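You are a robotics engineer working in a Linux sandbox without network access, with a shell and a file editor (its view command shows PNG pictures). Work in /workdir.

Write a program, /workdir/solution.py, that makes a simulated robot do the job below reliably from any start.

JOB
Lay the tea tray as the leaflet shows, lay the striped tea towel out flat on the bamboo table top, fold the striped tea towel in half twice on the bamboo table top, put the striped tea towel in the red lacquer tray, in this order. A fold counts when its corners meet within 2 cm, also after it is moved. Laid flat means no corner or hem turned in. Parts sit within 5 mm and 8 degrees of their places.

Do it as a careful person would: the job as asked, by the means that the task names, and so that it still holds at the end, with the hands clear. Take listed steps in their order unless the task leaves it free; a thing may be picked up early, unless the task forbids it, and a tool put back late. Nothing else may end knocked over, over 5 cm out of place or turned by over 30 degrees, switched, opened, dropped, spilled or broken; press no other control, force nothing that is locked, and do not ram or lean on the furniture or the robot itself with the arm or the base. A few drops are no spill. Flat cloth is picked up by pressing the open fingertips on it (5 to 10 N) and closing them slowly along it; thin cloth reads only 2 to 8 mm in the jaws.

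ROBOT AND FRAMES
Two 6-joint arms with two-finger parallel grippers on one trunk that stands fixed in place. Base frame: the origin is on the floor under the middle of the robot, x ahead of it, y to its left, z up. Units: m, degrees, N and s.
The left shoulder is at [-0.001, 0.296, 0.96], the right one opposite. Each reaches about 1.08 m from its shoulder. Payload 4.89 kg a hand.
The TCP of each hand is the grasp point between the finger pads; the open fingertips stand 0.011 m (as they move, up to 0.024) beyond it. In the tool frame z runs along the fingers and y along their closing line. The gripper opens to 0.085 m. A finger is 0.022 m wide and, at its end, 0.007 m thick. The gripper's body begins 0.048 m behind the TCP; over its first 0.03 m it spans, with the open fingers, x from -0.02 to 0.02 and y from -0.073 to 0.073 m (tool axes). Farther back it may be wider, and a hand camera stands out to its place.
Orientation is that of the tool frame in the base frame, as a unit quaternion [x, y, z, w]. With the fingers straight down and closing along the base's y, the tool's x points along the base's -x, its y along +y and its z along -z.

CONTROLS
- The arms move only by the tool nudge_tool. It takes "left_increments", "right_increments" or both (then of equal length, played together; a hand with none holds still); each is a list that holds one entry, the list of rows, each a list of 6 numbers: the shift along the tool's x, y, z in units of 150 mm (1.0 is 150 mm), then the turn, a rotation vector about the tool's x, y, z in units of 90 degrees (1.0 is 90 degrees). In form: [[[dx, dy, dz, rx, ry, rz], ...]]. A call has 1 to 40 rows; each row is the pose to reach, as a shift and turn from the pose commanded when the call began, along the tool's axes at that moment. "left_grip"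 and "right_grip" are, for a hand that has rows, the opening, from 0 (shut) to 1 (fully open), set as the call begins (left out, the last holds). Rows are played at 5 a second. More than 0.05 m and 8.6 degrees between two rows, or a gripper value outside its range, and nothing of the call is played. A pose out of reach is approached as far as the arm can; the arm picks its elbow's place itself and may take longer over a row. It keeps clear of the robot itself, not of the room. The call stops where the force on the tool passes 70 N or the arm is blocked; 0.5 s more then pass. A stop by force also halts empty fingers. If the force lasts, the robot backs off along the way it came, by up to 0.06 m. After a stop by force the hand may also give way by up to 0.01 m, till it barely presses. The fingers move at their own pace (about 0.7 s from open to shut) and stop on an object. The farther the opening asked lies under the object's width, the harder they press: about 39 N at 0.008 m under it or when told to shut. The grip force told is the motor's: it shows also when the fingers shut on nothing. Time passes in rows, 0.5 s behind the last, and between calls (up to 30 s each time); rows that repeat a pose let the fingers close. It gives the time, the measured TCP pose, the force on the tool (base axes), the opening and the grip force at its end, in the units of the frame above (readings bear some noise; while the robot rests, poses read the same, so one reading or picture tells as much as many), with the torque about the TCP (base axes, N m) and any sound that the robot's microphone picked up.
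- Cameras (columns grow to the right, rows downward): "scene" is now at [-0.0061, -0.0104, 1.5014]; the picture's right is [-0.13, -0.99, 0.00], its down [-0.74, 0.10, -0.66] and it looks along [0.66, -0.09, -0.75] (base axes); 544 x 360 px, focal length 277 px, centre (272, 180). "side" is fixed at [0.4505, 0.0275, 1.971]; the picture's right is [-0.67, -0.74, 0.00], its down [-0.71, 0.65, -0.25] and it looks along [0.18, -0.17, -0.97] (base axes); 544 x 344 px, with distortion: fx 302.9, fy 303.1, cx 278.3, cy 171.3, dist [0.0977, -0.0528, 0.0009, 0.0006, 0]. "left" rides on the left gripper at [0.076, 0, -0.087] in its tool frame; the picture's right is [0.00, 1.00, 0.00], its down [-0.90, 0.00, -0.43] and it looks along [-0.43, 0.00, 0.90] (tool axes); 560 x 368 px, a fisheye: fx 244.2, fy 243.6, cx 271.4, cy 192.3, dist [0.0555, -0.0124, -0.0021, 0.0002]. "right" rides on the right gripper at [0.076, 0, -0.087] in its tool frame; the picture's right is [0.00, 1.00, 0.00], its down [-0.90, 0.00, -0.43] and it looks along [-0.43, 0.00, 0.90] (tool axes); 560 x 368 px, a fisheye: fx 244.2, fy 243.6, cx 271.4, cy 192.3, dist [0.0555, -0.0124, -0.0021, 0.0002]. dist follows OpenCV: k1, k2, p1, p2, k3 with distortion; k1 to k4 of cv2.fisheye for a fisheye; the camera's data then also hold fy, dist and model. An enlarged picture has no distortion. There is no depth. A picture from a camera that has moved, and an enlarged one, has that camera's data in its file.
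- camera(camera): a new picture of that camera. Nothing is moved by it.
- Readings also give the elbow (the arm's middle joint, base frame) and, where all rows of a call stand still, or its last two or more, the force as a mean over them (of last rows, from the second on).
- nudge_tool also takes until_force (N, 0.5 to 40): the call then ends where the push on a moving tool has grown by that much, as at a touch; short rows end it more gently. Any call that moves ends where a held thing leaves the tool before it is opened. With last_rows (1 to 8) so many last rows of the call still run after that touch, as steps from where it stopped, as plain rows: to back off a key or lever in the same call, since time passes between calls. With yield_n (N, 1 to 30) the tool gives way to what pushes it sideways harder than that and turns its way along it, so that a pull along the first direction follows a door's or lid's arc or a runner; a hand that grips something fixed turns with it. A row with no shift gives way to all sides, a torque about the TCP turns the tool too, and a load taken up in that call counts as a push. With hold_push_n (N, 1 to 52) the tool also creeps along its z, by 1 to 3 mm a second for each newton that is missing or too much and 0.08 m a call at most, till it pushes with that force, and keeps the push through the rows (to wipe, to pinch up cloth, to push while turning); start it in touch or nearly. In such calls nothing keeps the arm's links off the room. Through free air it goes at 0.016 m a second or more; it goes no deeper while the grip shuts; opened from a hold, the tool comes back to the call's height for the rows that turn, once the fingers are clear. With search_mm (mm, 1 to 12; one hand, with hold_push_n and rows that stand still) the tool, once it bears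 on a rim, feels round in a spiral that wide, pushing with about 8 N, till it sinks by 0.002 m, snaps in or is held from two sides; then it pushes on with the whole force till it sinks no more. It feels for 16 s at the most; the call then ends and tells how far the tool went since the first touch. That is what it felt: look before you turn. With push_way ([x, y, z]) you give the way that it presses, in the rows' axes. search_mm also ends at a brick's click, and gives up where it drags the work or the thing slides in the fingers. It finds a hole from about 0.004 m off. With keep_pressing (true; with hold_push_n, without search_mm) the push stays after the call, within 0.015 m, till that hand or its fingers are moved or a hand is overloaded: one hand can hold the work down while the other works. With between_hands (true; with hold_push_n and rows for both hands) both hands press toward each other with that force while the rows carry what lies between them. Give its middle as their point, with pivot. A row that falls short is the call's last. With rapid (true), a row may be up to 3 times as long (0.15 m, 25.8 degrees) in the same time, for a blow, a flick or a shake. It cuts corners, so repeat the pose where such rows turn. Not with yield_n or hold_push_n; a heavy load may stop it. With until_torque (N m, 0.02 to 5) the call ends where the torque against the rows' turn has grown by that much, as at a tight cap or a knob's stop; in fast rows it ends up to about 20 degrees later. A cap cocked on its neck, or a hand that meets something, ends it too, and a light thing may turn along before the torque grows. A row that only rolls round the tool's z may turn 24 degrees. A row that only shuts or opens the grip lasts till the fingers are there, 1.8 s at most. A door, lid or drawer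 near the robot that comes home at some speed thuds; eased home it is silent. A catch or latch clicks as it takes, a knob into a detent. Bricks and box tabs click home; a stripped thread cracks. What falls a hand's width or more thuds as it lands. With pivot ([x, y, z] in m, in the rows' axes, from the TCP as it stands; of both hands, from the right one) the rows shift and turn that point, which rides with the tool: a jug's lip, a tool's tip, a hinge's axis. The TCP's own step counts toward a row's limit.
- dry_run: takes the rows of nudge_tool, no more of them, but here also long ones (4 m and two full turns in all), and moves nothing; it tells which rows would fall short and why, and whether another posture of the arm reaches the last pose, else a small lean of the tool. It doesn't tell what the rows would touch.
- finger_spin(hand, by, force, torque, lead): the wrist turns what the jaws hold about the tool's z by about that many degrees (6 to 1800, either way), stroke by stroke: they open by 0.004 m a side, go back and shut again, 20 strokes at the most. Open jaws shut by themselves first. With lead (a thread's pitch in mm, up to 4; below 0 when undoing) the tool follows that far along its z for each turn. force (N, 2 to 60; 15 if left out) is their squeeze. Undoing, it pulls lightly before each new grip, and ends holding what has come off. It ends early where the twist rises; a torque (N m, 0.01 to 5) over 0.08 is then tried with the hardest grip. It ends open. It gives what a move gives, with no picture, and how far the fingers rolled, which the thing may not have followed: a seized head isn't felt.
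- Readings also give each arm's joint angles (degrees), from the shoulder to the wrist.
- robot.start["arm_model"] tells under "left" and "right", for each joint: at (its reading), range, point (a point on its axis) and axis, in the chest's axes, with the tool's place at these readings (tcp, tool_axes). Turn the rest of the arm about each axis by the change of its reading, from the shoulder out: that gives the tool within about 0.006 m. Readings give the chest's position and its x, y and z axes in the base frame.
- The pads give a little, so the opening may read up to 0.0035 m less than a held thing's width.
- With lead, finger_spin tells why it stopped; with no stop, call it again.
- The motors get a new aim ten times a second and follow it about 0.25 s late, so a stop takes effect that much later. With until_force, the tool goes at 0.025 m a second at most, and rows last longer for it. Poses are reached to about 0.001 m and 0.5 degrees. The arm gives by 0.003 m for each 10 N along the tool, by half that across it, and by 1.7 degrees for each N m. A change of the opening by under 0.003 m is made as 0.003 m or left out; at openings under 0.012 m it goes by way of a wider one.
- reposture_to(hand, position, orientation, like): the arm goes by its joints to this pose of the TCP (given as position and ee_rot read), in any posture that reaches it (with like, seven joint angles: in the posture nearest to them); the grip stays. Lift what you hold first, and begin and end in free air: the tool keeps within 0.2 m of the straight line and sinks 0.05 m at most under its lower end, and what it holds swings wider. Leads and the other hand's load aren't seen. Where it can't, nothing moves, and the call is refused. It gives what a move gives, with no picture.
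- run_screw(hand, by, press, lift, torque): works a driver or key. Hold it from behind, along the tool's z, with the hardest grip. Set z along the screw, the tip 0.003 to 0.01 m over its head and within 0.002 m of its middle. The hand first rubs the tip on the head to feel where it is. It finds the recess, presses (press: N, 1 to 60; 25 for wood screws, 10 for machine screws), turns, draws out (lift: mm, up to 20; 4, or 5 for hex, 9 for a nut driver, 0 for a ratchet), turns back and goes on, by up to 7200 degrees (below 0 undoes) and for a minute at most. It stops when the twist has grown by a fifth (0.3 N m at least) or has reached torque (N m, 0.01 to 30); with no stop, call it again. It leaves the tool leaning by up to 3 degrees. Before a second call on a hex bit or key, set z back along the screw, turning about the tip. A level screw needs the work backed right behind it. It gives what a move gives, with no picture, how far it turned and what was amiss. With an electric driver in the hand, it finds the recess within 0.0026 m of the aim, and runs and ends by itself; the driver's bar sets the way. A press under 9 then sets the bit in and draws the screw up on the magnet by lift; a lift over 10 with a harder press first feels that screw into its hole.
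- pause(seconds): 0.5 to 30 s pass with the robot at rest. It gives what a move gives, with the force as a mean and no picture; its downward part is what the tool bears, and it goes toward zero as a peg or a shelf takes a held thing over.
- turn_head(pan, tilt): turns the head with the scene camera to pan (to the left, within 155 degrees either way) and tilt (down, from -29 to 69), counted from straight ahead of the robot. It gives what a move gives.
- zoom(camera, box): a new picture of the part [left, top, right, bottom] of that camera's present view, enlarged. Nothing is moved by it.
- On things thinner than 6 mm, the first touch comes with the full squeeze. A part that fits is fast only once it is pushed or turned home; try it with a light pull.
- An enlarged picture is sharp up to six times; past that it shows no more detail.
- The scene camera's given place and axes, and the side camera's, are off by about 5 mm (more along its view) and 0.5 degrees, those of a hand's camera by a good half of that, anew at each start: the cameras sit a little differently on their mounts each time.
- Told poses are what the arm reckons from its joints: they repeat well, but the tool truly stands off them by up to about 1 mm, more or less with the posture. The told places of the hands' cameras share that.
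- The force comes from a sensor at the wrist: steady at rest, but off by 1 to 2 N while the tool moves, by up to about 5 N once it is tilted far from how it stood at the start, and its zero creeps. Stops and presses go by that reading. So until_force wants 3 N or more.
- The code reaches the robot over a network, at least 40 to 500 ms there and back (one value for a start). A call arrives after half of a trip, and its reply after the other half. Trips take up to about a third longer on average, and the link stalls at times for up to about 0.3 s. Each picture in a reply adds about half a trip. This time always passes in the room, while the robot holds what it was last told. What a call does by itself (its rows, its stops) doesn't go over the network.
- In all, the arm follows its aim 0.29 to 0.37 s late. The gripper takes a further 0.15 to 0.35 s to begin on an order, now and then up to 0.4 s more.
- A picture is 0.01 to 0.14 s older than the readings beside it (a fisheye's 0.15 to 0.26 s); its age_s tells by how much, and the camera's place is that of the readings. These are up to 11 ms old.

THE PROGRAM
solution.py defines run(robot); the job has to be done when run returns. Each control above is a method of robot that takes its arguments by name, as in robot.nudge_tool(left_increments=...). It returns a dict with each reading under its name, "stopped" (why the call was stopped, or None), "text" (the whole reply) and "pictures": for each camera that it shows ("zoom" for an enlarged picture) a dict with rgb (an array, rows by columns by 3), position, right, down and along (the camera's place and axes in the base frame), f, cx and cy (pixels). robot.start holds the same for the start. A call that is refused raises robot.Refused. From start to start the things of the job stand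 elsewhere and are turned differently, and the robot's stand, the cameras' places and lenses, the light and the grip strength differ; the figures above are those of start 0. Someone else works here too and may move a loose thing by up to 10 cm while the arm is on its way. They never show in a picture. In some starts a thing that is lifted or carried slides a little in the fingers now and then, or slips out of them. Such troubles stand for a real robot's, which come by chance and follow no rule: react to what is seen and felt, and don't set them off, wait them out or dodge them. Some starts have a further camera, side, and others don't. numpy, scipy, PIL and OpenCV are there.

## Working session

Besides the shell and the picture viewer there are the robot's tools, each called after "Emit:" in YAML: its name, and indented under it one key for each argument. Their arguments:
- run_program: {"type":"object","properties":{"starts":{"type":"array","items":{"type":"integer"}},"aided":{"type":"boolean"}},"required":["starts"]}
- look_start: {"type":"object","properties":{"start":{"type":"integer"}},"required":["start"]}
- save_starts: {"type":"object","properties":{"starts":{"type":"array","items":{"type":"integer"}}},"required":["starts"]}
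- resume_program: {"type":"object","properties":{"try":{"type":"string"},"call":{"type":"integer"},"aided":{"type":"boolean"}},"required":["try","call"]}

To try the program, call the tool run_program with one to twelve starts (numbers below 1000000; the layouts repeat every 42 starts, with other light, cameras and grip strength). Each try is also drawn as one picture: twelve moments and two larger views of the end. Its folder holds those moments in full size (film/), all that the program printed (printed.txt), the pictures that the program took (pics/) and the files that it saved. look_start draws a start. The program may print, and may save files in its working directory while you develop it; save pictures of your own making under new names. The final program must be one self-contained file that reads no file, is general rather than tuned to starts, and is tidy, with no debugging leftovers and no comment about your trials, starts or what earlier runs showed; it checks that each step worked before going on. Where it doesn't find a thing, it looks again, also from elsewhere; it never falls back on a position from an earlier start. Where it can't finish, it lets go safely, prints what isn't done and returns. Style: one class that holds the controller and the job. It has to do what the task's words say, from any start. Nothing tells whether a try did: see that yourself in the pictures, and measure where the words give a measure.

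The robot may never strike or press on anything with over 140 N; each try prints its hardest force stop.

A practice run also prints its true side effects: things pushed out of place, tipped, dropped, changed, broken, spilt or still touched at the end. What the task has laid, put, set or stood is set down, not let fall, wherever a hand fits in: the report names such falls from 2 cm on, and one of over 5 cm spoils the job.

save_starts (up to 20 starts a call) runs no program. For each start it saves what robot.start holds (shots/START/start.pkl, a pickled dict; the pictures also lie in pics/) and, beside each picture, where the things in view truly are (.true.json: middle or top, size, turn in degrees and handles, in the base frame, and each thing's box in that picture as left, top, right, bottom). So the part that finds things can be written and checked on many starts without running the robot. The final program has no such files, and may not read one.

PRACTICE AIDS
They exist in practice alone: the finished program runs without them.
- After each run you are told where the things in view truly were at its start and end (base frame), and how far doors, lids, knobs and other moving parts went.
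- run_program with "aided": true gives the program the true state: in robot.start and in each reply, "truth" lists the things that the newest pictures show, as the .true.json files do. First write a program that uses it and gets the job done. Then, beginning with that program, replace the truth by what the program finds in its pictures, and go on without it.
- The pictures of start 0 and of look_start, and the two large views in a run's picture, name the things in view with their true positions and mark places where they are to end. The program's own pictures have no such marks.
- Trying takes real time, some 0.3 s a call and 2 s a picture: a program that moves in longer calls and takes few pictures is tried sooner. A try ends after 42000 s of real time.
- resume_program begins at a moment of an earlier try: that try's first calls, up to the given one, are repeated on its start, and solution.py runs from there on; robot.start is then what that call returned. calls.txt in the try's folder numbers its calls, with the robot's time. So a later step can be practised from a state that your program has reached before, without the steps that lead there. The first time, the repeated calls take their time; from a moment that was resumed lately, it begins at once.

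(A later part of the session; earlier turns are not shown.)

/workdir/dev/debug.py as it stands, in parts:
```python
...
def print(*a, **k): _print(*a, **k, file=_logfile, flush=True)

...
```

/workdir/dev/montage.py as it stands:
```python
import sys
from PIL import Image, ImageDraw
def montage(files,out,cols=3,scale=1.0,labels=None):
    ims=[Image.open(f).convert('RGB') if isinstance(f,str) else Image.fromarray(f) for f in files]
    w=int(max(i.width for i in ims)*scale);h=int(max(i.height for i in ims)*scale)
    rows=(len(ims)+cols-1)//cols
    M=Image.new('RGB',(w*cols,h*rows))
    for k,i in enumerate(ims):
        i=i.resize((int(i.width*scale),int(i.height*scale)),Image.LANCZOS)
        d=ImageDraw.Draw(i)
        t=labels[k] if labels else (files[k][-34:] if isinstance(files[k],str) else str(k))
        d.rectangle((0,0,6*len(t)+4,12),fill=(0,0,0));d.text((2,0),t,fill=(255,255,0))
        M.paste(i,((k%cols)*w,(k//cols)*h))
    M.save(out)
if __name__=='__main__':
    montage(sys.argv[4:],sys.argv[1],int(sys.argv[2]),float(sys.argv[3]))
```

```bash
cd /workdir && cat src/25_teavision.py && cat dev/lk2.py && cat dev/e35.py && cat dev/t75.py
```

```text
def find_table(pic):
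    """The x of the table's front edge and the y of its right edge, which stands at the wall."""
    points = grid((0.65, -0.25), (0.45, 0.65), 0.002, TABLE)
    tone, seen = sample(pic, points)
    made = materials(tone)
    top = largest(grown(grown(grown(made["wood"] & seen, 1), -10), 9))
    edges = []
    for axis in (0, 1):
        border = top & (np.cumsum(top, axis) == 1) & np.roll(seen & ~made["wood"] & ~grown(made["red"], 2), 6, axis)
        votes = ndimage.gaussian_filter1d(border.sum(1 - axis).astype(float), 1.5)
        edges.append(points[0, 0, axis] + (votes.argmax() - 0.5) * 0.002 if votes.max() > 12 else None)
    return edges


def on_tray(tray, local, height):
    """Base-frame places of points given in the axes of the tea tray (x, y, heading)."""
    flat = tray[:2] + np.atleast_2d(local) @ rot(Z, tray[2])[:2, :2].T
    return np.c_[flat, np.full(len(flat), TABLE + height)]


def place_of(tray, slot):
    _, recess, height = PLACES[slot]
    return on_tray(tray, RECESSES[recess], height)[0]


def raised(pic, foot, height):
    """Where a part stands that is seen at a foot on the table, if in truth it stands that much higher."""
    eye = pic["position"]
    return vec(foot[:2] + (eye - foot)[:2] * height / (eye[2] - TABLE - 0.03), TABLE + height)


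def find_tea_tray(pic, parts=(), was=None):
    """The tea tray's rough place (x, y, heading), by the pattern of its recesses and of the parts in them."""
    points = grid((0.7, -0.25), (0.35, 0.55), 0.002, TABLE + TRAY_TOP)
    tone, seen = sample(pic, points)
    dark = seen & (tone[..., 0] < 0.72 * cv2.morphologyEx(tone[..., 0], cv2.MORPH_CLOSE, disc(17)))
    large, small = (np.reshape(round_spots(dark, points, RECESS_RADII[cups], 0.6) + [
        raised(pic, foot, RECESS_FLOOR) for kind, foot in parts if (kind == "cup") == cups], (-1, 3))[:, :2]
        for cups in (0, 1))
    best = (0.03, None)
    for angle in range(-180, 180) if was is None else was[2] + np.arange(-50, 51):
        middles = [s - p for s, p in zip((large, small, small, small), RECESSES @ rot(Z, angle)[:2, :2].T)]
        for middle in np.vstack(middles[:2]):
            hits = np.array([m[norm(m - middle).argmin()] for m in middles if len(m)])
            hits = hits[norm(hits - middle) < 0.011]
            if len(hits) == 4 or len(hits) == 3 and was is not None and norm(middle - was[:2]) < 0.12:
                cost = norm(hits - hits.mean(0)).sum() + 0.02 * (4 - len(hits))
                best = min(best, (cost, vec(hits.mean(0), angle)), key=lambda b: b[0])
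    return best[1]


def fit_tray(tray, marks):
    """The tray's place that best fits some measured middles, given by the numbers of their recesses."""
    def misses(v):
        return np.ravel([(on_tray(v, RECESSES[i], 0)[0] - mark)[:2] for i, mark in marks.items()])

    return optimize.least_squares(misses, tray, x_scale=(0.001, 0.001, 1)).x


def tray_shift(tray, other):
    return norm(on_tray(tray, RECESSES, 0) - on_tray(other, RECESSES, 0)).max()


def find_recesses(pic, tray, reach=0.012):
    """The middles of those recesses that lie open in a picture, by their numbers."""
    rings = [fit_ring(pic, p, r, lambda tone: np.log(tone[..., 0] + 0.3), reach)
             for p, r in zip(on_tray(tray, RECESSES, TRAY_TOP), RECESS_RADII)]
    return {i: ring[0] for i, ring in enumerate(rings) if ring and abs(ring[1] - RECESS_RADII[i]) < 0.0015}


def fit_mount(pics, tray):
    """How a hand's camera sits on its mount, and the tray's place, from several views of the recesses."""
    views = [(pic, i, project(pic, p)) for pic in pics for i, p in find_recesses(pic, tray).items()]
    if len(views) < 3 * len(pics):
        return None

    def misses(v):
        places = on_tray(tray + v[6:], RECESSES, TRAY_TOP)
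        angles = [(project(remounted(pic, v[:6]), places[i]) - pixel) / pic["f"] for pic, i, pixel in views]
        return vec(np.ravel(angles) / 0.001, v[:3] / 0.004, v[3:6] / 0.005)

    fit = optimize.least_squares(misses, np.zeros(9), loss="soft_l1", x_scale=vec(np.full(8, 0.003), 1))
    return (fit.x[:6], tray + fit.x[6:]) if np.abs(fit.fun).max() < 8 else None


def find_parts(pic, area):
    """Rough places of the tea things within an area (front, back, right, left): (kind, foot)."""
    def view(height):
        points = grid((np.mean(area[:2]), np.mean(area[2:])), np.diff(area)[::2] / 2 + 0.05, 0.002, TABLE + height)
        tone, seen = sample(pic, points)
        x, y = points[..., 0], points[..., 1]
        inside = (x > area[0] + 0.005) & (x < area[1]) & (y > area[2] + 0.012) & (y < area[3])
        return points, {k: m & seen for k, m in materials(tone).items()}, inside & grown(seen, -8)

    points, made, inside = view(0.033)
    cups = round_spots(made["pale"] & ~grown(made["teal"], 1), points, 0.025, 0.55, inside)
    lacquer = grown(grown(made["red"], -20), 32)
    pots = round_spots(made["clay"] & ~lacquer, points, 0.034, 0.62, inside)
    points, made, inside = view(0.011)
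    lids = round_spots(made["clay"] & ~lacquer, points, 0.0245, 0.55, inside)
    depth = [np.percentile(sample(pic, grid(p, 0.016, 0.002, TABLE + 0.055))[0][..., 0], 30) for p in pots]
    pots = [pots[i] for i in np.argsort(depth)[:1]]
    lids = [p for p in lids if all(norm(p[:2] - q[:2]) > 0.045 for q in pots)]
    return [(kind, vec(p[:2], TABLE)) for kind, spots in (("teapot", pots), ("lid", lids), ("cup", cups)) for p in spots]


def find_knob(pic, foot, reach):
    """The exact place of the lid's foot, by the round edges of its knob, or None."""
    step, top = 0.0004, foot + 0.0265 * Z
    points = grid(top, 0.026, step, top[2])
    tone, seen = sample(pic, points)
    gx, gy = np.gradient(cv2.GaussianBlur(np.log(tone.sum(-1)), (0, 0), 1.0))
    edges = ((gx + 1j * gy) * grown(seen, -2)) ** 2
    edges /= np.abs(edges) + np.percentile(np.abs(edges), 85) + 1e-12
    x, y = np.mgrid[-25:26, -25:26] * step
    band = np.abs(np.hypot(x, y) - 0.0062) < 0.0017
    kernel = band * np.exp(2j * np.arctan2(y, x)) / band.sum()
    votes = cv2.filter2D(edges.real, -1, kernel.real) + cv2.filter2D(edges.imag, -1, kernel.imag)
    votes *= norm(points - top) < reach
    return vec(points.reshape(-1, 3)[votes.argmax(), :2], foot[2]) if votes.max() > 0.28 else None


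def measure_part(pic, kind, foot, reach, roundness=0.55):
    """The exact place of the foot of a part that stands within reach of the given one, or None."""
    if kind == "lid" and foot[2] > TABLE + LID_SEAT:
        return find_knob(pic, foot, reach)
    radius, height = PARTS[kind]["ring"]
    shade = {"teapot": lambda tone: np.log(tone[..., 0] + 0.1), "lid": lambda tone: -clay_share(tone),
             "cup": lambda tone: -np.log(tone[..., 2] + 0.1) - hues(tone)[0]}[kind]
    ring = fit_ring(pic, foot + height * Z, radius, shade, reach, roundness)
    return ring[0] - height * Z if ring and abs(ring[1] - radius) < 0.0025 else None


def upright_cup(pic, foot):
    """The exact foot of a cup that is seen to stand upright, or None. A leaning one shows only when seen aslant."""
    sight = pic["position"] - foot - PARTS["cup"]["height"] * Z
    return measure_part(pic, "cup", foot, 0.008, 0.68) if norm(sight[:2]) > 0.28 * sight[2] else None


def teapot_limbs(foot, spout):
    """Spout and handle as balls (middle, radius), for a spout that points to that heading."""
    balls = np.vstack([np.linspace(a, b, 6) for limb in (SPOUT, HANDLE) for a, b in zip(limb, limb[1:])])
    return [(foot + vec(towards(spout) * out, up), radius) for out, up, radius in balls]


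def find_spout(pics, foot):
    """The heading of the teapot's spout, and by how much (mm2) it fits better than the opposite one."""
    step, headings = 0.0007, np.arange(-180, 180, 1.5)
    points = grid(foot, 0.095, step, foot[2] + 0.03)
    body = [(foot + h * Z, np.interp(h, (0.006, 0.017, 0.038, 0.052), (0.023, 0.034, 0.034, 0.024)))
            for h in np.arange(0, 0.056, 0.003)]

    def outline(eye, balls):
        mask = np.zeros(points.shape[:2], np.uint8)
        for middle, radius in balls:
            scale = (eye[2] - points[0, 0, 2]) / (eye[2] - middle[2])
            i, j, _ = (eye + (middle - eye) * scale - points[0, 0]) / step * 16
            cv2.circle(mask, (int(j), int(i)), int(radius * scale / step * 16), 1, -1, shift=4)
        return mask > 0

    scores = np.zeros(len(headings))
    for pic in pics:
        tone, seen = sample(pic, points)
        gain = (2 * clay_share(tone) - 0.8) * (seen & ~outline(pic["position"], body))
        scores += [gain[outline(pic["position"], teapot_limbs(foot, a))].sum() for a in headings]
    scores = ndimage.gaussian_filter1d(scores, 1, mode="wrap") * (1000 * step) ** 2
    best = headings[scores.argmax()]
    return best, scores.max() - scores[np.abs(wrap(headings - best)) > 90].max()


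def find_leaflet(pic, behind):
    """The x at which the leaflet begins, seen in a picture that shows the table beyond x = behind."""
    points = grid((behind + 0.1, pic["position"][1]), (0.1, 0.4), 0.002, TABLE)
    tone, seen = sample(pic, points)
    made = materials(tone)
    paper = grown(grown(made["pale"] & seen & ~grown(made["teal"], 8), -2), 2)
    paper &= np.maximum.accumulate(made["wood"] & seen, axis=0)
    return points[paper.sum(1) > 8, 0, 0].min(initial=behind + 0.08)


def map_points():
    return grid((0.7, -0.15), (0.5, 0.7), MAP_STEP, TABLE)


def map_height(heights, points):
    """What a height map holds at some points."""
    cells = np.round((points[..., :2] - (0.2, -0.85)) / MAP_STEP).astype(int)
    return heights[tuple(np.moveaxis(np.clip(cells, 0, np.array(heights.shape) - 1), -1, 0))]


def widened(heights, by):
    return cv2.dilate(heights, disc(by / MAP_STEP))


def hold_pose(kind, foot, yaw, tilt, higher=0.0):
    """The pose of a hand that holds a part, tilted about the line between its pads.
    Fingertips that can't come down far beyond the grip reach that much farther ahead."""
    width, height = PARTS[kind]["grip"]
    p = pose(foot + height * Z, yaw, towards(yaw) * tilt)
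    across, upright = np.abs(towards(90 - tilt))
    beyond = (height - PARTS[kind]["low"] - higher - 0.011 * across) / upright
    return p + pose(axes(p)[:, 2] * (beyond - fingertip(width)) + vec(unit(p[4:]), 0) * max(0.0085 - beyond, 0))
# usage: lk2.py cols width run:lo-hi ...
exec(open('/workdir/dev/util.py').read())
a=sys.argv; w=int(a[2]); L=[]
for spec in a[3:]:
    r,g=spec.split(':'); lo,hi=map(int,(g.split('-')*2)[:2])
    L+=[lookpic(f) for f in sorted(glob.glob(f'/workdir/runs/{r.replace("_","_start")}/look*.pkl')) if lo<=int(f.split('look')[-1][:-4])<=hi]
im=lambda p:cv2.resize(p['rgb'],(w,w*p['rgb'].shape[0]//p['rgb'].shape[1]),interpolation=cv2.INTER_AREA)
montage([im(p) for p in L],'view/m.jpg',int(a[1]),1,[p['file'].split('start')[-1][:-4].replace('look','')+' '+p['tag'] for p in L])
trace('sits')
def parts(s,tag): s.log(tag,[(t['centre'],t['tilt']) for n in ('clay teapot','teapot lid','small tea cup') for t in s.truth.get(n,[])])
def run(robot):
    global S
    try:
        if 'BLOBS' in globals(): s=S=resumed(robot)
        else: s=S=Dev(robot); s.find_workplace()
        s.lay_tea_tray(); parts(s,'LAID'); s.log('END')
    except Exception: print(traceback.format_exc())
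exec(open('/workdir/dev/util.py').read())
from multiprocessing import Pool
cv2.setNumThreads(1)
shade=lambda tone: -np.log(tone[..., 2] + 0.1) - hues(tone)[0]
def oval(pic,guess,radius=.0252,reach=.008):
    step = 0.0005
    points = grid(guess, radius + reach + 0.003, step, guess[2])
    tone, seen = sample(pic, points)
    slopes = np.array(np.gradient(cv2.GaussianBlur(shade(tone), (0, 0), 1.2))) * seen
    slopes /= np.hypot(*slopes) + np.percentile(np.hypot(*slopes), 90) + 1e-6
    n = int(radius / step) + 5
    way = np.mgrid[-n:n + 1, -n:n + 1] * step / radius
    band = np.exp(-((np.hypot(*way) - 1) * radius / 0.0008) ** 2)
    votes = sum(cv2.filter2D(s, -1, w * band) for s, w in zip(slopes, way))
    centre = points.reshape(-1, 3)[np.argmax(np.where(norm(points - guess) < reach, votes, -np.inf))]
    rays, radii = towards(np.arange(0, 360, 3)), radius + np.arange(-0.003, 0.003, 0.0001)
    tone, seen = sample(pic, centre + radii[:, None] * np.c_[rays, np.zeros(len(rays))][:, None])
    rise = ndimage.gaussian_filter(shade(tone), (0.7, 3), order=(0, 1), mode=("wrap", "nearest"))
    usable = seen.all(1) & (rise.max(1) > 0.25 * np.percentile(rise.max(1), 80))
    if usable.mean() < 0.35: return None
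    out=[]
    for A in (np.c_[rays, np.ones(len(rays))][usable], np.c_[rays, np.ones(len(rays)), towards(2*np.arange(0,360,3))][usable]):
        found=radii[rise.argmax(1)][usable]
        fit = np.zeros(A.shape[1]); fit[2]=np.median(found)
        for width in (0.001, 0.0006, 0.0004, 0.0003, 0.0003):
            weight = 1 / (1 + ((found - A @ fit) / width) ** 2)
            fit = np.linalg.lstsq(A * weight[:, None], found * weight, rcond=None)[0]
        out+=[np.sum(np.abs(found - A @ fit) < 0.0005)/seen.all(1).sum()]
    return out+[1000*norm(fit[3:]),seen.all(1).mean(),1000*fit[2]]
def one(d):
    R=[]
    for f in sorted(glob.glob(d+'/look*.pkl')):
        try: p=pickle.load(open(f,'rb'))
        except Exception: continue
        if p['tag'] not in('inspect_tray','lay_tea_tray') or p.get('model')=='fisheye': continue
        cups=[t for t in p['truth'].get('small tea cup',[]) if t['centre'][2]>.77 and t['tilt']<20]
        if not cups: continue
        p=lookpic(f)
        for t in cups:
            g=vec(t['centre'][:2],TABLE+RECESS_FLOOR+.033); o=oval(p,g)
            if o: 
                e=p['position']-g
                R.append((f[5:],p['tag'],t['tilt'],np.degrees(np.arctan2(norm(e[:2]),e[2])),*o,measure_part(p,'cup',g-.033*Z,.008) is not None))
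    return R
R=sum(Pool(8).map(one,sorted(glob.glob('runs/0[4-8][0-9]_start*'))),[])
pickle.dump(R,open('view/oval.pkl','wb'))
for r in R:
    if r[2]>3: print(r[0],r[1],r[2],np.array(r[3:9]).round(2),r[9])
for tag in('inspect_tray','lay_tea_tray'):
    U=np.array([r[3:] for r in R if r[2]<=3 and r[1]==tag and r[7]>.8],float); print(tag,len(U))
    for q in (0,.5,2,10,50,90,98,99.5,100): print(q,np.percentile(U,q,axis=0).round(2))
```

```bash
cd /workdir && cat src/00_head.py && cat src/40_ctrl.py && sed -n 70,104p runs/083_start8/calls.txt | cut -c1-260
```

```text
"""Lay the tea tray, then spread the tea towel, fold it twice and put it in the red tray."""
import contextlib

import cv2
import numpy as np
from scipy import ndimage, optimize
from scipy.spatial.transform import Rotation

X, Y, Z = np.eye(3)
HANDS = ("left", "right")
OTHER = {"left": "right", "right": "left"}
SIDE = {"left": 1, "right": -1}
OPEN = 0.085
JOINT_MARGINS = np.array([(3, -3), (3, -3), (18, -5.5), (3, -3), (3, -3), (3, -3)])
TABLE = 0.74
LINK_RADII = np.array([0.07, 0.063, 0.055, 0.05])
WALL_MARGIN = 0.012
# The wrist has to stay ahead of this x or above this z, or it meets the trunk.
TRUNK = (0.25, 0.865)
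SHOULDER_ROOM = 0.35
# A colour channel is overexposed above this value.
GLARE = 245

# The tea set. The tray's axes: x along its length toward the cups, y to the left of that.
TRAY_HALF, TRAY_TOP, RECESS_FLOOR = np.array([0.1125, 0.07]), 0.023, 0.018
RECESSES = np.array([(-0.0565, 0.0), (0.0495, -0.026), (0.018, 0.0335), (0.0805, 0.0335)])
RECESS_RADII = (0.0268, 0.0165, 0.0165, 0.0165)
# ring: radius and height of the edge that a part is measured by; grip: width and height of the place
# where it is held; low: how far down on it the fingers come; play: the room it has in its seat.
PARTS = {
    "teapot": {"radius": 0.033, "height": 0.055, "ring": (0.0204, 0.055), "grip": (0.066, 0.030),
               "low": 0.013, "play": 0.004},
    "lid": {"radius": 0.0245, "height": 0.028, "ring": (0.0248, 0.007), "grip": (0.0146, 0.025),
            "low": 0.015, "play": 0.002},
    "cup": {"radius": 0.025, "height": 0.033, "ring": (0.0252, 0.033), "grip": (0.049, 0.032),
            "low": 0.013, "play": 0.003},
}
# Spout and handle as chains of balls: distance from the pot's axis, height, radius.
SPOUT = np.array([(32, 24, 6.5), (47, 30, 5.2), (56, 50, 3.5)]) / 1000
HANDLE = np.array([(-30, 41, 3.7), (-46, 44, 3.7), (-54, 39, 3.7), (-55, 28, 3.7),
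                   (-50, 21, 3.7), (-33, 18, 3.7)]) / 1000
LID_SEAT = 0.048
# The leaflet's order: each part with its recess and its height over the table.
PLACES = (("teapot", 0, RECESS_FLOOR), ("lid", 0, RECESS_FLOOR + LID_SEAT),
          ("cup", 1, RECESS_FLOOR), ("cup", 2, RECESS_FLOOR), ("cup", 3, RECESS_FLOOR))
MAP_STEP = 0.0025
TRAVEL = TABLE + 0.15
GRIP_PLAY = 0.015
HOVER = 0.016
LEFT_REST = np.array([0.5, 0.25, 1.05, 0, 0, 0])

# The towel: length and width, and the openings that pinch it up and that start a fold.
TOWEL = np.array([0.355, 0.298])
HALVED, QUARTERED = TOWEL / (2, 1), TOWEL / 2
PINCH, CREASE = 0.042, 0.035
# With the elbow bent more than this, fingertips that shut along the table chatter hard against it.
CRAMPED = 145
# The gap that a curl leaves at each corner; the far ones show less of it.
CURLED = np.array([0.0052, 0.0034, 0.0034, 0.0052])
# The far right corner ends on top of the pile; if it seems to jut out more than this, the towel is turned over.
STANDING = 0.007
# What each layer of cloth adds to the jaws' reading, at the least.
LAYER = 0.0008
# How far an end juts over the table's edge; heading and lean of the fingers that take it; their yaw once it is turned.
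JUT, SCOOP, TURNED = 0.025, {"left": (-86, 40), "right": (87, 45)}, {"left": -5, "right": -163}
# The way of a finger under that end: how far inside the corner, how high over the table, how open the jaws are.
SCOOPING = ((-0.008, 0, 1), (-0.008, -0.033, 1), (0.023, -0.033, 1), (0.023, -0.006, 1),
            (0.021, -0.004, 0.7), (0.02, -0.002, 0.42), (0.019, 0.001, 0.2), (0.02, 0.005, 0))
# The way of an end that is turned over: its share of the towel's length, its height, its share of the roll,
# how far each hand gives way to the other and how much more it leans, since a taut or twisted hem throws a pleat.
PAGE = ((0.06, 0.045, 0.1, 0.002, 12), (0.3, 0.1, 0.4, 0.004, 25), (0.5, 0.115, 0.55, 0.005, 27),
        (0.7, 0.09, 0.7, 0.004, 25), (0.95, 0.025, 0.95, 0.003, 5), (1, 0, 1, 0.001, 0))
# The folded towel, drawn by a corner, swings about a point this far behind the fingers.
TRAILING = 0.125
# How far to the right each hand goes while it lays the towel down alone.
STREAK = {"left": 0.15, "right": 0.29}
VIEW_STEP = 0.0015
# After so many seconds the towel isn't begun anew.
PATIENCE = 3600
RED_TRAY, RED_FLOOR, RED_RIM = np.array([0.245, 0.215]), 0.004, 0.018
# The stages of the way along which cloth is laid out, and the fingers' lean at its end.
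LAYING, BRUSH = np.array([0, 0.1, 0.25, 0.45, 0.65, 0.85, 1]), 35


class TeaJob:
    """The controller and the job. A step that can't be done raises RuntimeError."""

    def __init__(self, robot):
        self.robot = robot
        self.first = self.now = robot.start
        chest = np.array(robot.start["chest position"])
        self.arm = {h: arm_chain(robot.start["arm_model"][h], chest) for h in HANDS}
        self.mount = {h: np.zeros(6) for h in HANDS}
        self.wall = None
        self.front = None
        self.back = None
        self.tray = None
        self.seated = {}
        self.red_tray = None
        self.lane = None

    # ---------------------------------------------------------------- moving

    def call(self, name, **arguments):
        reply = getattr(self.robot, name)(**arguments)
        if "left_position" in reply:
            self.now = reply
        return reply

    def frame(self, hand):
        return np.array(self.now[hand + "_position"]), Rotation.from_quat(self.now[hand + "_ee_rot"]).as_matrix()

    def at(self, hand):
        return pose_of(*self.frame(hand))

    def tip(self, hand):
        tcp, R = self.frame(hand)
        return tcp + fingertip(self.opening(hand)) * R[:, 2]

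    def opening(self, hand):
        return self.now[hand + "_gripper_width"]

    def joints(self, hand):
        return np.array(self.now[hand + "_joint angles"])[self.arm[hand]["keep"]]

    def posture(self, hand, p):
        """The joint angles at a pose; None if it is out of reach."""
        arm = self.arm[hand]
        seed = arm["at"].copy()
        seed[-1] += np.sign(arm["axis"][-1][2]) * (p[3] - pose_of(arm["tcp"], arm["axes"])[3])
        return inverse(arm, p, seed)

    def gap_between(self, poses):
        """How far the two arms stay from each other at their poses."""
        a, b = (np.vstack([arm_balls(self.arm[h], self.posture(h, p)),
                           np.pad(p[:3] + hand_hull(PINCH) @ axes(p).T, ((0, 0), (0, 1)))]) for h, p in poses.items())
        return (norm(a[:, None, :3] - b[:, :3]) - a[:, 3:] - b[:, 3]).min()

    def wall_room(self, hand, p, opening=OPEN):
        """How far arm and hand stay from the wall at a pose; None if it is out of reach."""
        arm, joints = self.arm[hand], self.posture(hand, p)
        if joints is None:
            return None
        if self.wall is None:
            return np.inf
        points = forward(arm, joints)[2]
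        if (points[4, ::2] < TRUNK).all() or norm(points[4] - self.arm[OTHER[hand]]["point"][0]) < SHOULDER_ROOM:
            return None
        return min((points[2:, 1] - LINK_RADII).min(), (p[:3] + hand_hull(opening) @ axes(p).T)[:, 1].min()) - self.wall

    def possible(self, hand, p, opening=OPEN, margin=WALL_MARGIN):
        room = self.wall_room(hand, p, opening)
        return room is not None and room >= margin

    def leaned(self, hand, spot, yaw=0.0, lean=(0.0, 0.0), opening=OPEN):
        """A pose with the fingertips at a spot, leaning as little more as reach and wall require."""
        outward = unit(spot[:2] - self.arm[hand]["point"][0][:2])
        more = [d * way for d in range(5, 61, 5) for way in (outward, -Y[:2], unit(outward - Y[:2]), -outward)]
        for extra in [np.zeros(2)] + more:
            p = tip_pose(spot, yaw, lean + extra, opening)
            if self.possible(hand, p, opening):
                return p
        raise RuntimeError(f"the {hand} hand can't reach {np.round(spot, 2)}")

    def move(self, paths, speed=0.22, turn=38.0, grip=None, hold=0, **options):
        """Leads one or both hands through lists of poses; tells why they were stopped, or None."""
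        knots = {h: np.vstack([self.at(h), path]) for h, path in paths.items()}
        seconds = 1e-3
        for k in knots.values():
            d = np.diff(k, axis=0)
            swing = np.hypot(d[:, 3], norm(d[:, 4:])) + 0.3 * np.minimum(np.abs(d[:, 3]), norm(d[:, 4:]))
            seconds = np.maximum(seconds, np.maximum(norm(d[:, :3]) / speed, swing / turn))
        times = vec(0, np.cumsum(seconds))
        count = int(np.ceil(times[-1] * 5))
        steps = np.ones(1) if times[-1] < 0.1 else vec(0.5, np.ones(count - 1), 0.5)
        moments = np.cumsum(vec(steps, np.zeros(hold))) / steps.sum() * times[-1]
        rows = {h: np.stack([np.interp(moments, times, c) for c in k.T], 1) for h, k in knots.items()}
        return self.play(rows, grip, **options)

    def play(self, rows, grip=None, **options):
        for hand, poses in rows.items():
            limit = min(0.002, (self.wall_room(hand, self.at(hand), self.opening(hand)) or 0) - 0.002)
            rooms = [self.wall_room(hand, p, self.opening(hand)) for p in poses[::-3]]
            if any(room is not None and room < limit for room in rooms):
                raise RuntimeError(f"the {hand} arm's way leads into the wall")
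        count = len(next(iter(rows.values())))
        for part in np.array_split(np.arange(count), int(np.ceil(count / 40))):
            arguments = dict(options)
            for hand, poses in rows.items():
                tcp, R = self.frame(hand)
                arguments[hand + "_increments"] = [[
                    vec((p[:3] - tcp) @ R / 0.15, rotvec(R.T @ axes(p)) / (np.pi / 2)).tolist() for p in poses[part]]]
                if grip is not None:
                    arguments[hand + "_grip"] = float(np.clip(grip / OPEN, 0, 1))
            stopped = self.call("nudge_tool", **arguments)["stopped"]
            if stopped:
                return stopped
            if not options and any(norm((self.at(h) - poses[part[-1]])[:3]) > 0.025 for h, poses in rows.items()):
                return "out of reach"
        return None

    def go(self, hand, *path, **how):
        return self.move({hand: path}, **how)

    def shifted(self, hand, by):
        return self.at(hand) + vec(by, 0, 0, 0)

    def set_grip(self, hands, opening, **how):
        return self.move({h: [self.at(h)] for h in hands}, grip=opening, **how)

    # ---------------------------------------------------------------- looking

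    def look(self, hand, at=None, radius=None):
        """A picture from a hand's camera; with a point and a radius, an enlarged one of that spot."""
        tcp, R = self.frame(hand)
        if at is None:
            pic = self.call("camera", camera=hand)["pictures"][hand]
        else:
            pic = self.call("zoom", camera=hand, box=self.zoom_box(hand, at, radius))["pictures"]["zoom"]
        pic = remounted(pic, self.mount[hand])
        ahead = [b for b in self.arm_blocks(OTHER[hand]) if ((b - pic["position"]) @ pic["along"]).min() > 0.02]
        pic["mask"] = unhidden(pic, [*(tcp + finger_blocks(self.opening(hand)) @ R.T), *ahead])
        pic["tone"] = toned(pic["rgb"], pic["mask"])
        return pic

    def arm_blocks(self, hand):
        tcp, R = self.frame(hand)
        hull = hand_hull(self.opening(hand))
        ball = [vec(np.cos(up) * towards(a), np.sin(up)) for a in range(0, 360, 45) for up in (-1, 0, 1)]
        return [*(tcp + finger_blocks(self.opening(hand)) @ R.T), tcp + hull[hull[:, 2] < -0.069] @ R.T,
                *(b[:3] + 1.1 * b[3] * np.array(ball) for b in arm_balls(self.arm[hand], self.joints(hand)))]

    def zoom_box(self, hand, at, radius):
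        first, (tcp, R) = self.first, self.frame(hand)
        wide = first["pictures"][hand]
        spot = first[hand + "_position"] + Rotation.from_quat(first[hand + "_ee_rot"]).apply((at - tcp) @ R)
        size = np.array(wide["rgb"].shape[1::-1])
        half = np.clip(wide["f"] * np.arctan(radius / norm(spot - wide["position"])), 35, size[1] / 2)
        middle = np.clip(project(wide, spot), half, size - half)
        return [int(v) for v in vec(middle - half, middle + half)]
70 141.8 s nudge_tool
71 142.0 s zoom
72 144.4 s nudge_tool
73 144.6 s camera
74 147.4 s nudge_tool
75 147.5 s zoom
76 152.9 s nudge_tool
77 153.0 s zoom
78 154.4 s nudge_tool
79 156.6 s nudge_tool
80 158.7 s nudge_tool
81 165.3 s nudge_tool
82 166.5 s nudge_tool
83 169.7 s nudge_tool
84 171.2 s nudge_tool
85 173.3 s nudge_tool
86 175.0 s nudge_tool
87 177.5 s nudge_tool
88 179.2 s nudge_tool
89 181.3 s nudge_tool
90 183.2 s nudge_tool
91 185.5 s nudge_tool
92 187.2 s nudge_tool
93 189.8 s nudge_tool
94 191.1 s nudge_tool
95 193.2 s nudge_tool
96 193.4 s zoom
97 197.6 s nudge_tool
98 197.7 s camera
99 200.2 s nudge_tool
100 200.3 s zoom
101 203.8 s nudge_tool
102 203.9 s zoom
```

```bash
cd /workdir && python3 dev/lk2.py 3 520 083_8:75-102 && python3 - <<'E'
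import pickle,glob
for f in sorted(glob.glob('/workdir/runs/083_start8/look*.pkl'))[-7:]:
    p=pickle.load(open(f,'rb'))
    print(f[-12:],p['tag'],[(t['centre'],t['tilt']) for t in p['truth'].get('small tea cup',[])])
E
cat dev/util.py | head -80
```

```text
/look073.pkl lay_tea_tray [([0.7, -0.518, 0.774], 0), ([0.759, -0.489, 0.774], 0), ([0.5, -0.295, 0.756], 0)]
/look075.pkl locate [([0.7, -0.518, 0.774], 0), ([0.759, -0.489, 0.774], 0), ([0.5, -0.295, 0.756], 0)]
/look077.pkl take_part [([0.7, -0.518, 0.774], 0), ([0.759, -0.489, 0.774], 0), ([0.5, -0.295, 0.756], 0)]
/look096.pkl sits [([0.7, -0.518, 0.774], 0), ([0.759, -0.489, 0.774], 0), ([0.702, -0.456, 0.777], 11)]
/look098.pkl lay_tea_tray [([0.7, -0.518, 0.774], 0), ([0.759, -0.489, 0.774], 0), ([0.702, -0.456, 0.777], 11)]
/look100.pkl inspect_tray [([0.7, -0.518, 0.774], 0), ([0.759, -0.489, 0.774], 0), ([0.702, -0.456, 0.777], 11)]
/look102.pkl inspect_tray [([0.7, -0.518, 0.774], 0), ([0.759, -0.489, 0.774], 0), ([0.702, -0.456, 0.777], 11)]
import glob, json, pickle, sys
sys.path.insert(0,'/workdir/dev')
from montage import montage
from PIL import Image
for f in sorted(glob.glob('/workdir/src/[0-3]*.py')): exec(compile(open(f).read(),f,'exec'))
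np.set_printoptions(precision=4, suppress=True, linewidth=200)
def truth(i):
    T={}
    for f in glob.glob(f'/workdir/shots/{i}/pics/*.true.json'):
        for t in json.load(open(f))['things']: T[t['name'],tuple(t.get('centre',t.get('top')))]=t
    return list(T.values())
def prep(pic):
    pic['tone']=toned(pic['rgb'],pic['mask']); return pic
def startpic(i,h):
    st=pickle.load(open(f'/workdir/shots/{i}/start.pkl','rb')); pic=st['pictures'][h]
    pic['mask']=unhidden(pic,np.array(st[h+'_position'])+finger_blocks(st[h+'_gripper_width'])@Rotation.from_quat(st[h+'_ee_rot']).as_matrix().T) if h!='scene' else np.ones(pic['rgb'].shape[:2],np.uint8)
    return prep(pic)
def filepic(f):
    pic={k:(np.array(v) if isinstance(v,list) else v) for k,v in json.load(open(f.replace('.png','.json'))).items()}
    pic['rgb']=np.array(Image.open(f).convert('RGB')); pic['mask']=np.ones(pic['rgb'].shape[:2],np.uint8)
    return prep(pic)
def disp(tone,seen=None):
    im=np.clip(tone*np.array([190,150,95]),0,255).astype(np.uint8)
    if seen is not None: im[~seen]=im[~seen]//2+np.array([60,0,60],np.uint8)
    return im
def flip(im): return np.ascontiguousarray(im[::-1,::-1])
def lookpic(f):
    p=pickle.load(open(f,'rb')); im=cv2.imdecode(p.pop('png'),cv2.IMREAD_UNCHANGED); p['rgb']=np.ascontiguousarray(im[...,:3]); p['mask']=np.ascontiguousarray(im[...,3]); p['file']=f
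    return prep(p)
def looks(pat,tag=None):
    out=[]
    for f in sorted(glob.glob(f'/workdir/runs/{pat}/**/look*.pkl',recursive=True)):
        p=lookpic(f)
        if tag is None or p['tag']==tag: out.append(p)
    return out
def drawview(pic,view,marks=(),truthc=None):
    tone,seen=sample(pic,view['points']); im=np.ascontiguousarray(disp(tone,seen)); o=view['points'][0,0,:2]
    px=lambda p:tuple(np.round((np.asarray(p)[:2]-o)/VIEW_STEP).astype(int)[::-1].tolist())
    im[view['towel']&~grown(view['towel'],-1)]=(255,255,0)
    tips=find_tips(view)
    for t,d,f in tips: cv2.line(im,px(t),px(t+.026*d),(255,0,0) if f<1 else (0,0,255),1)
    for c in truthc if truthc is not None else []: cv2.circle(im,px(c),3,(255,0,255),1)
    for m in marks: cv2.circle(im,px(m),2,(0,255,0),-1)
    im=flip(im)
    for t,d,f in tips:
        u=px(t); cv2.putText(im,'%.1f'%f,(im.shape[1]-u[0]+3,im.shape[0]-u[1]),0,.35,(0,0,0),1)
    return im
```

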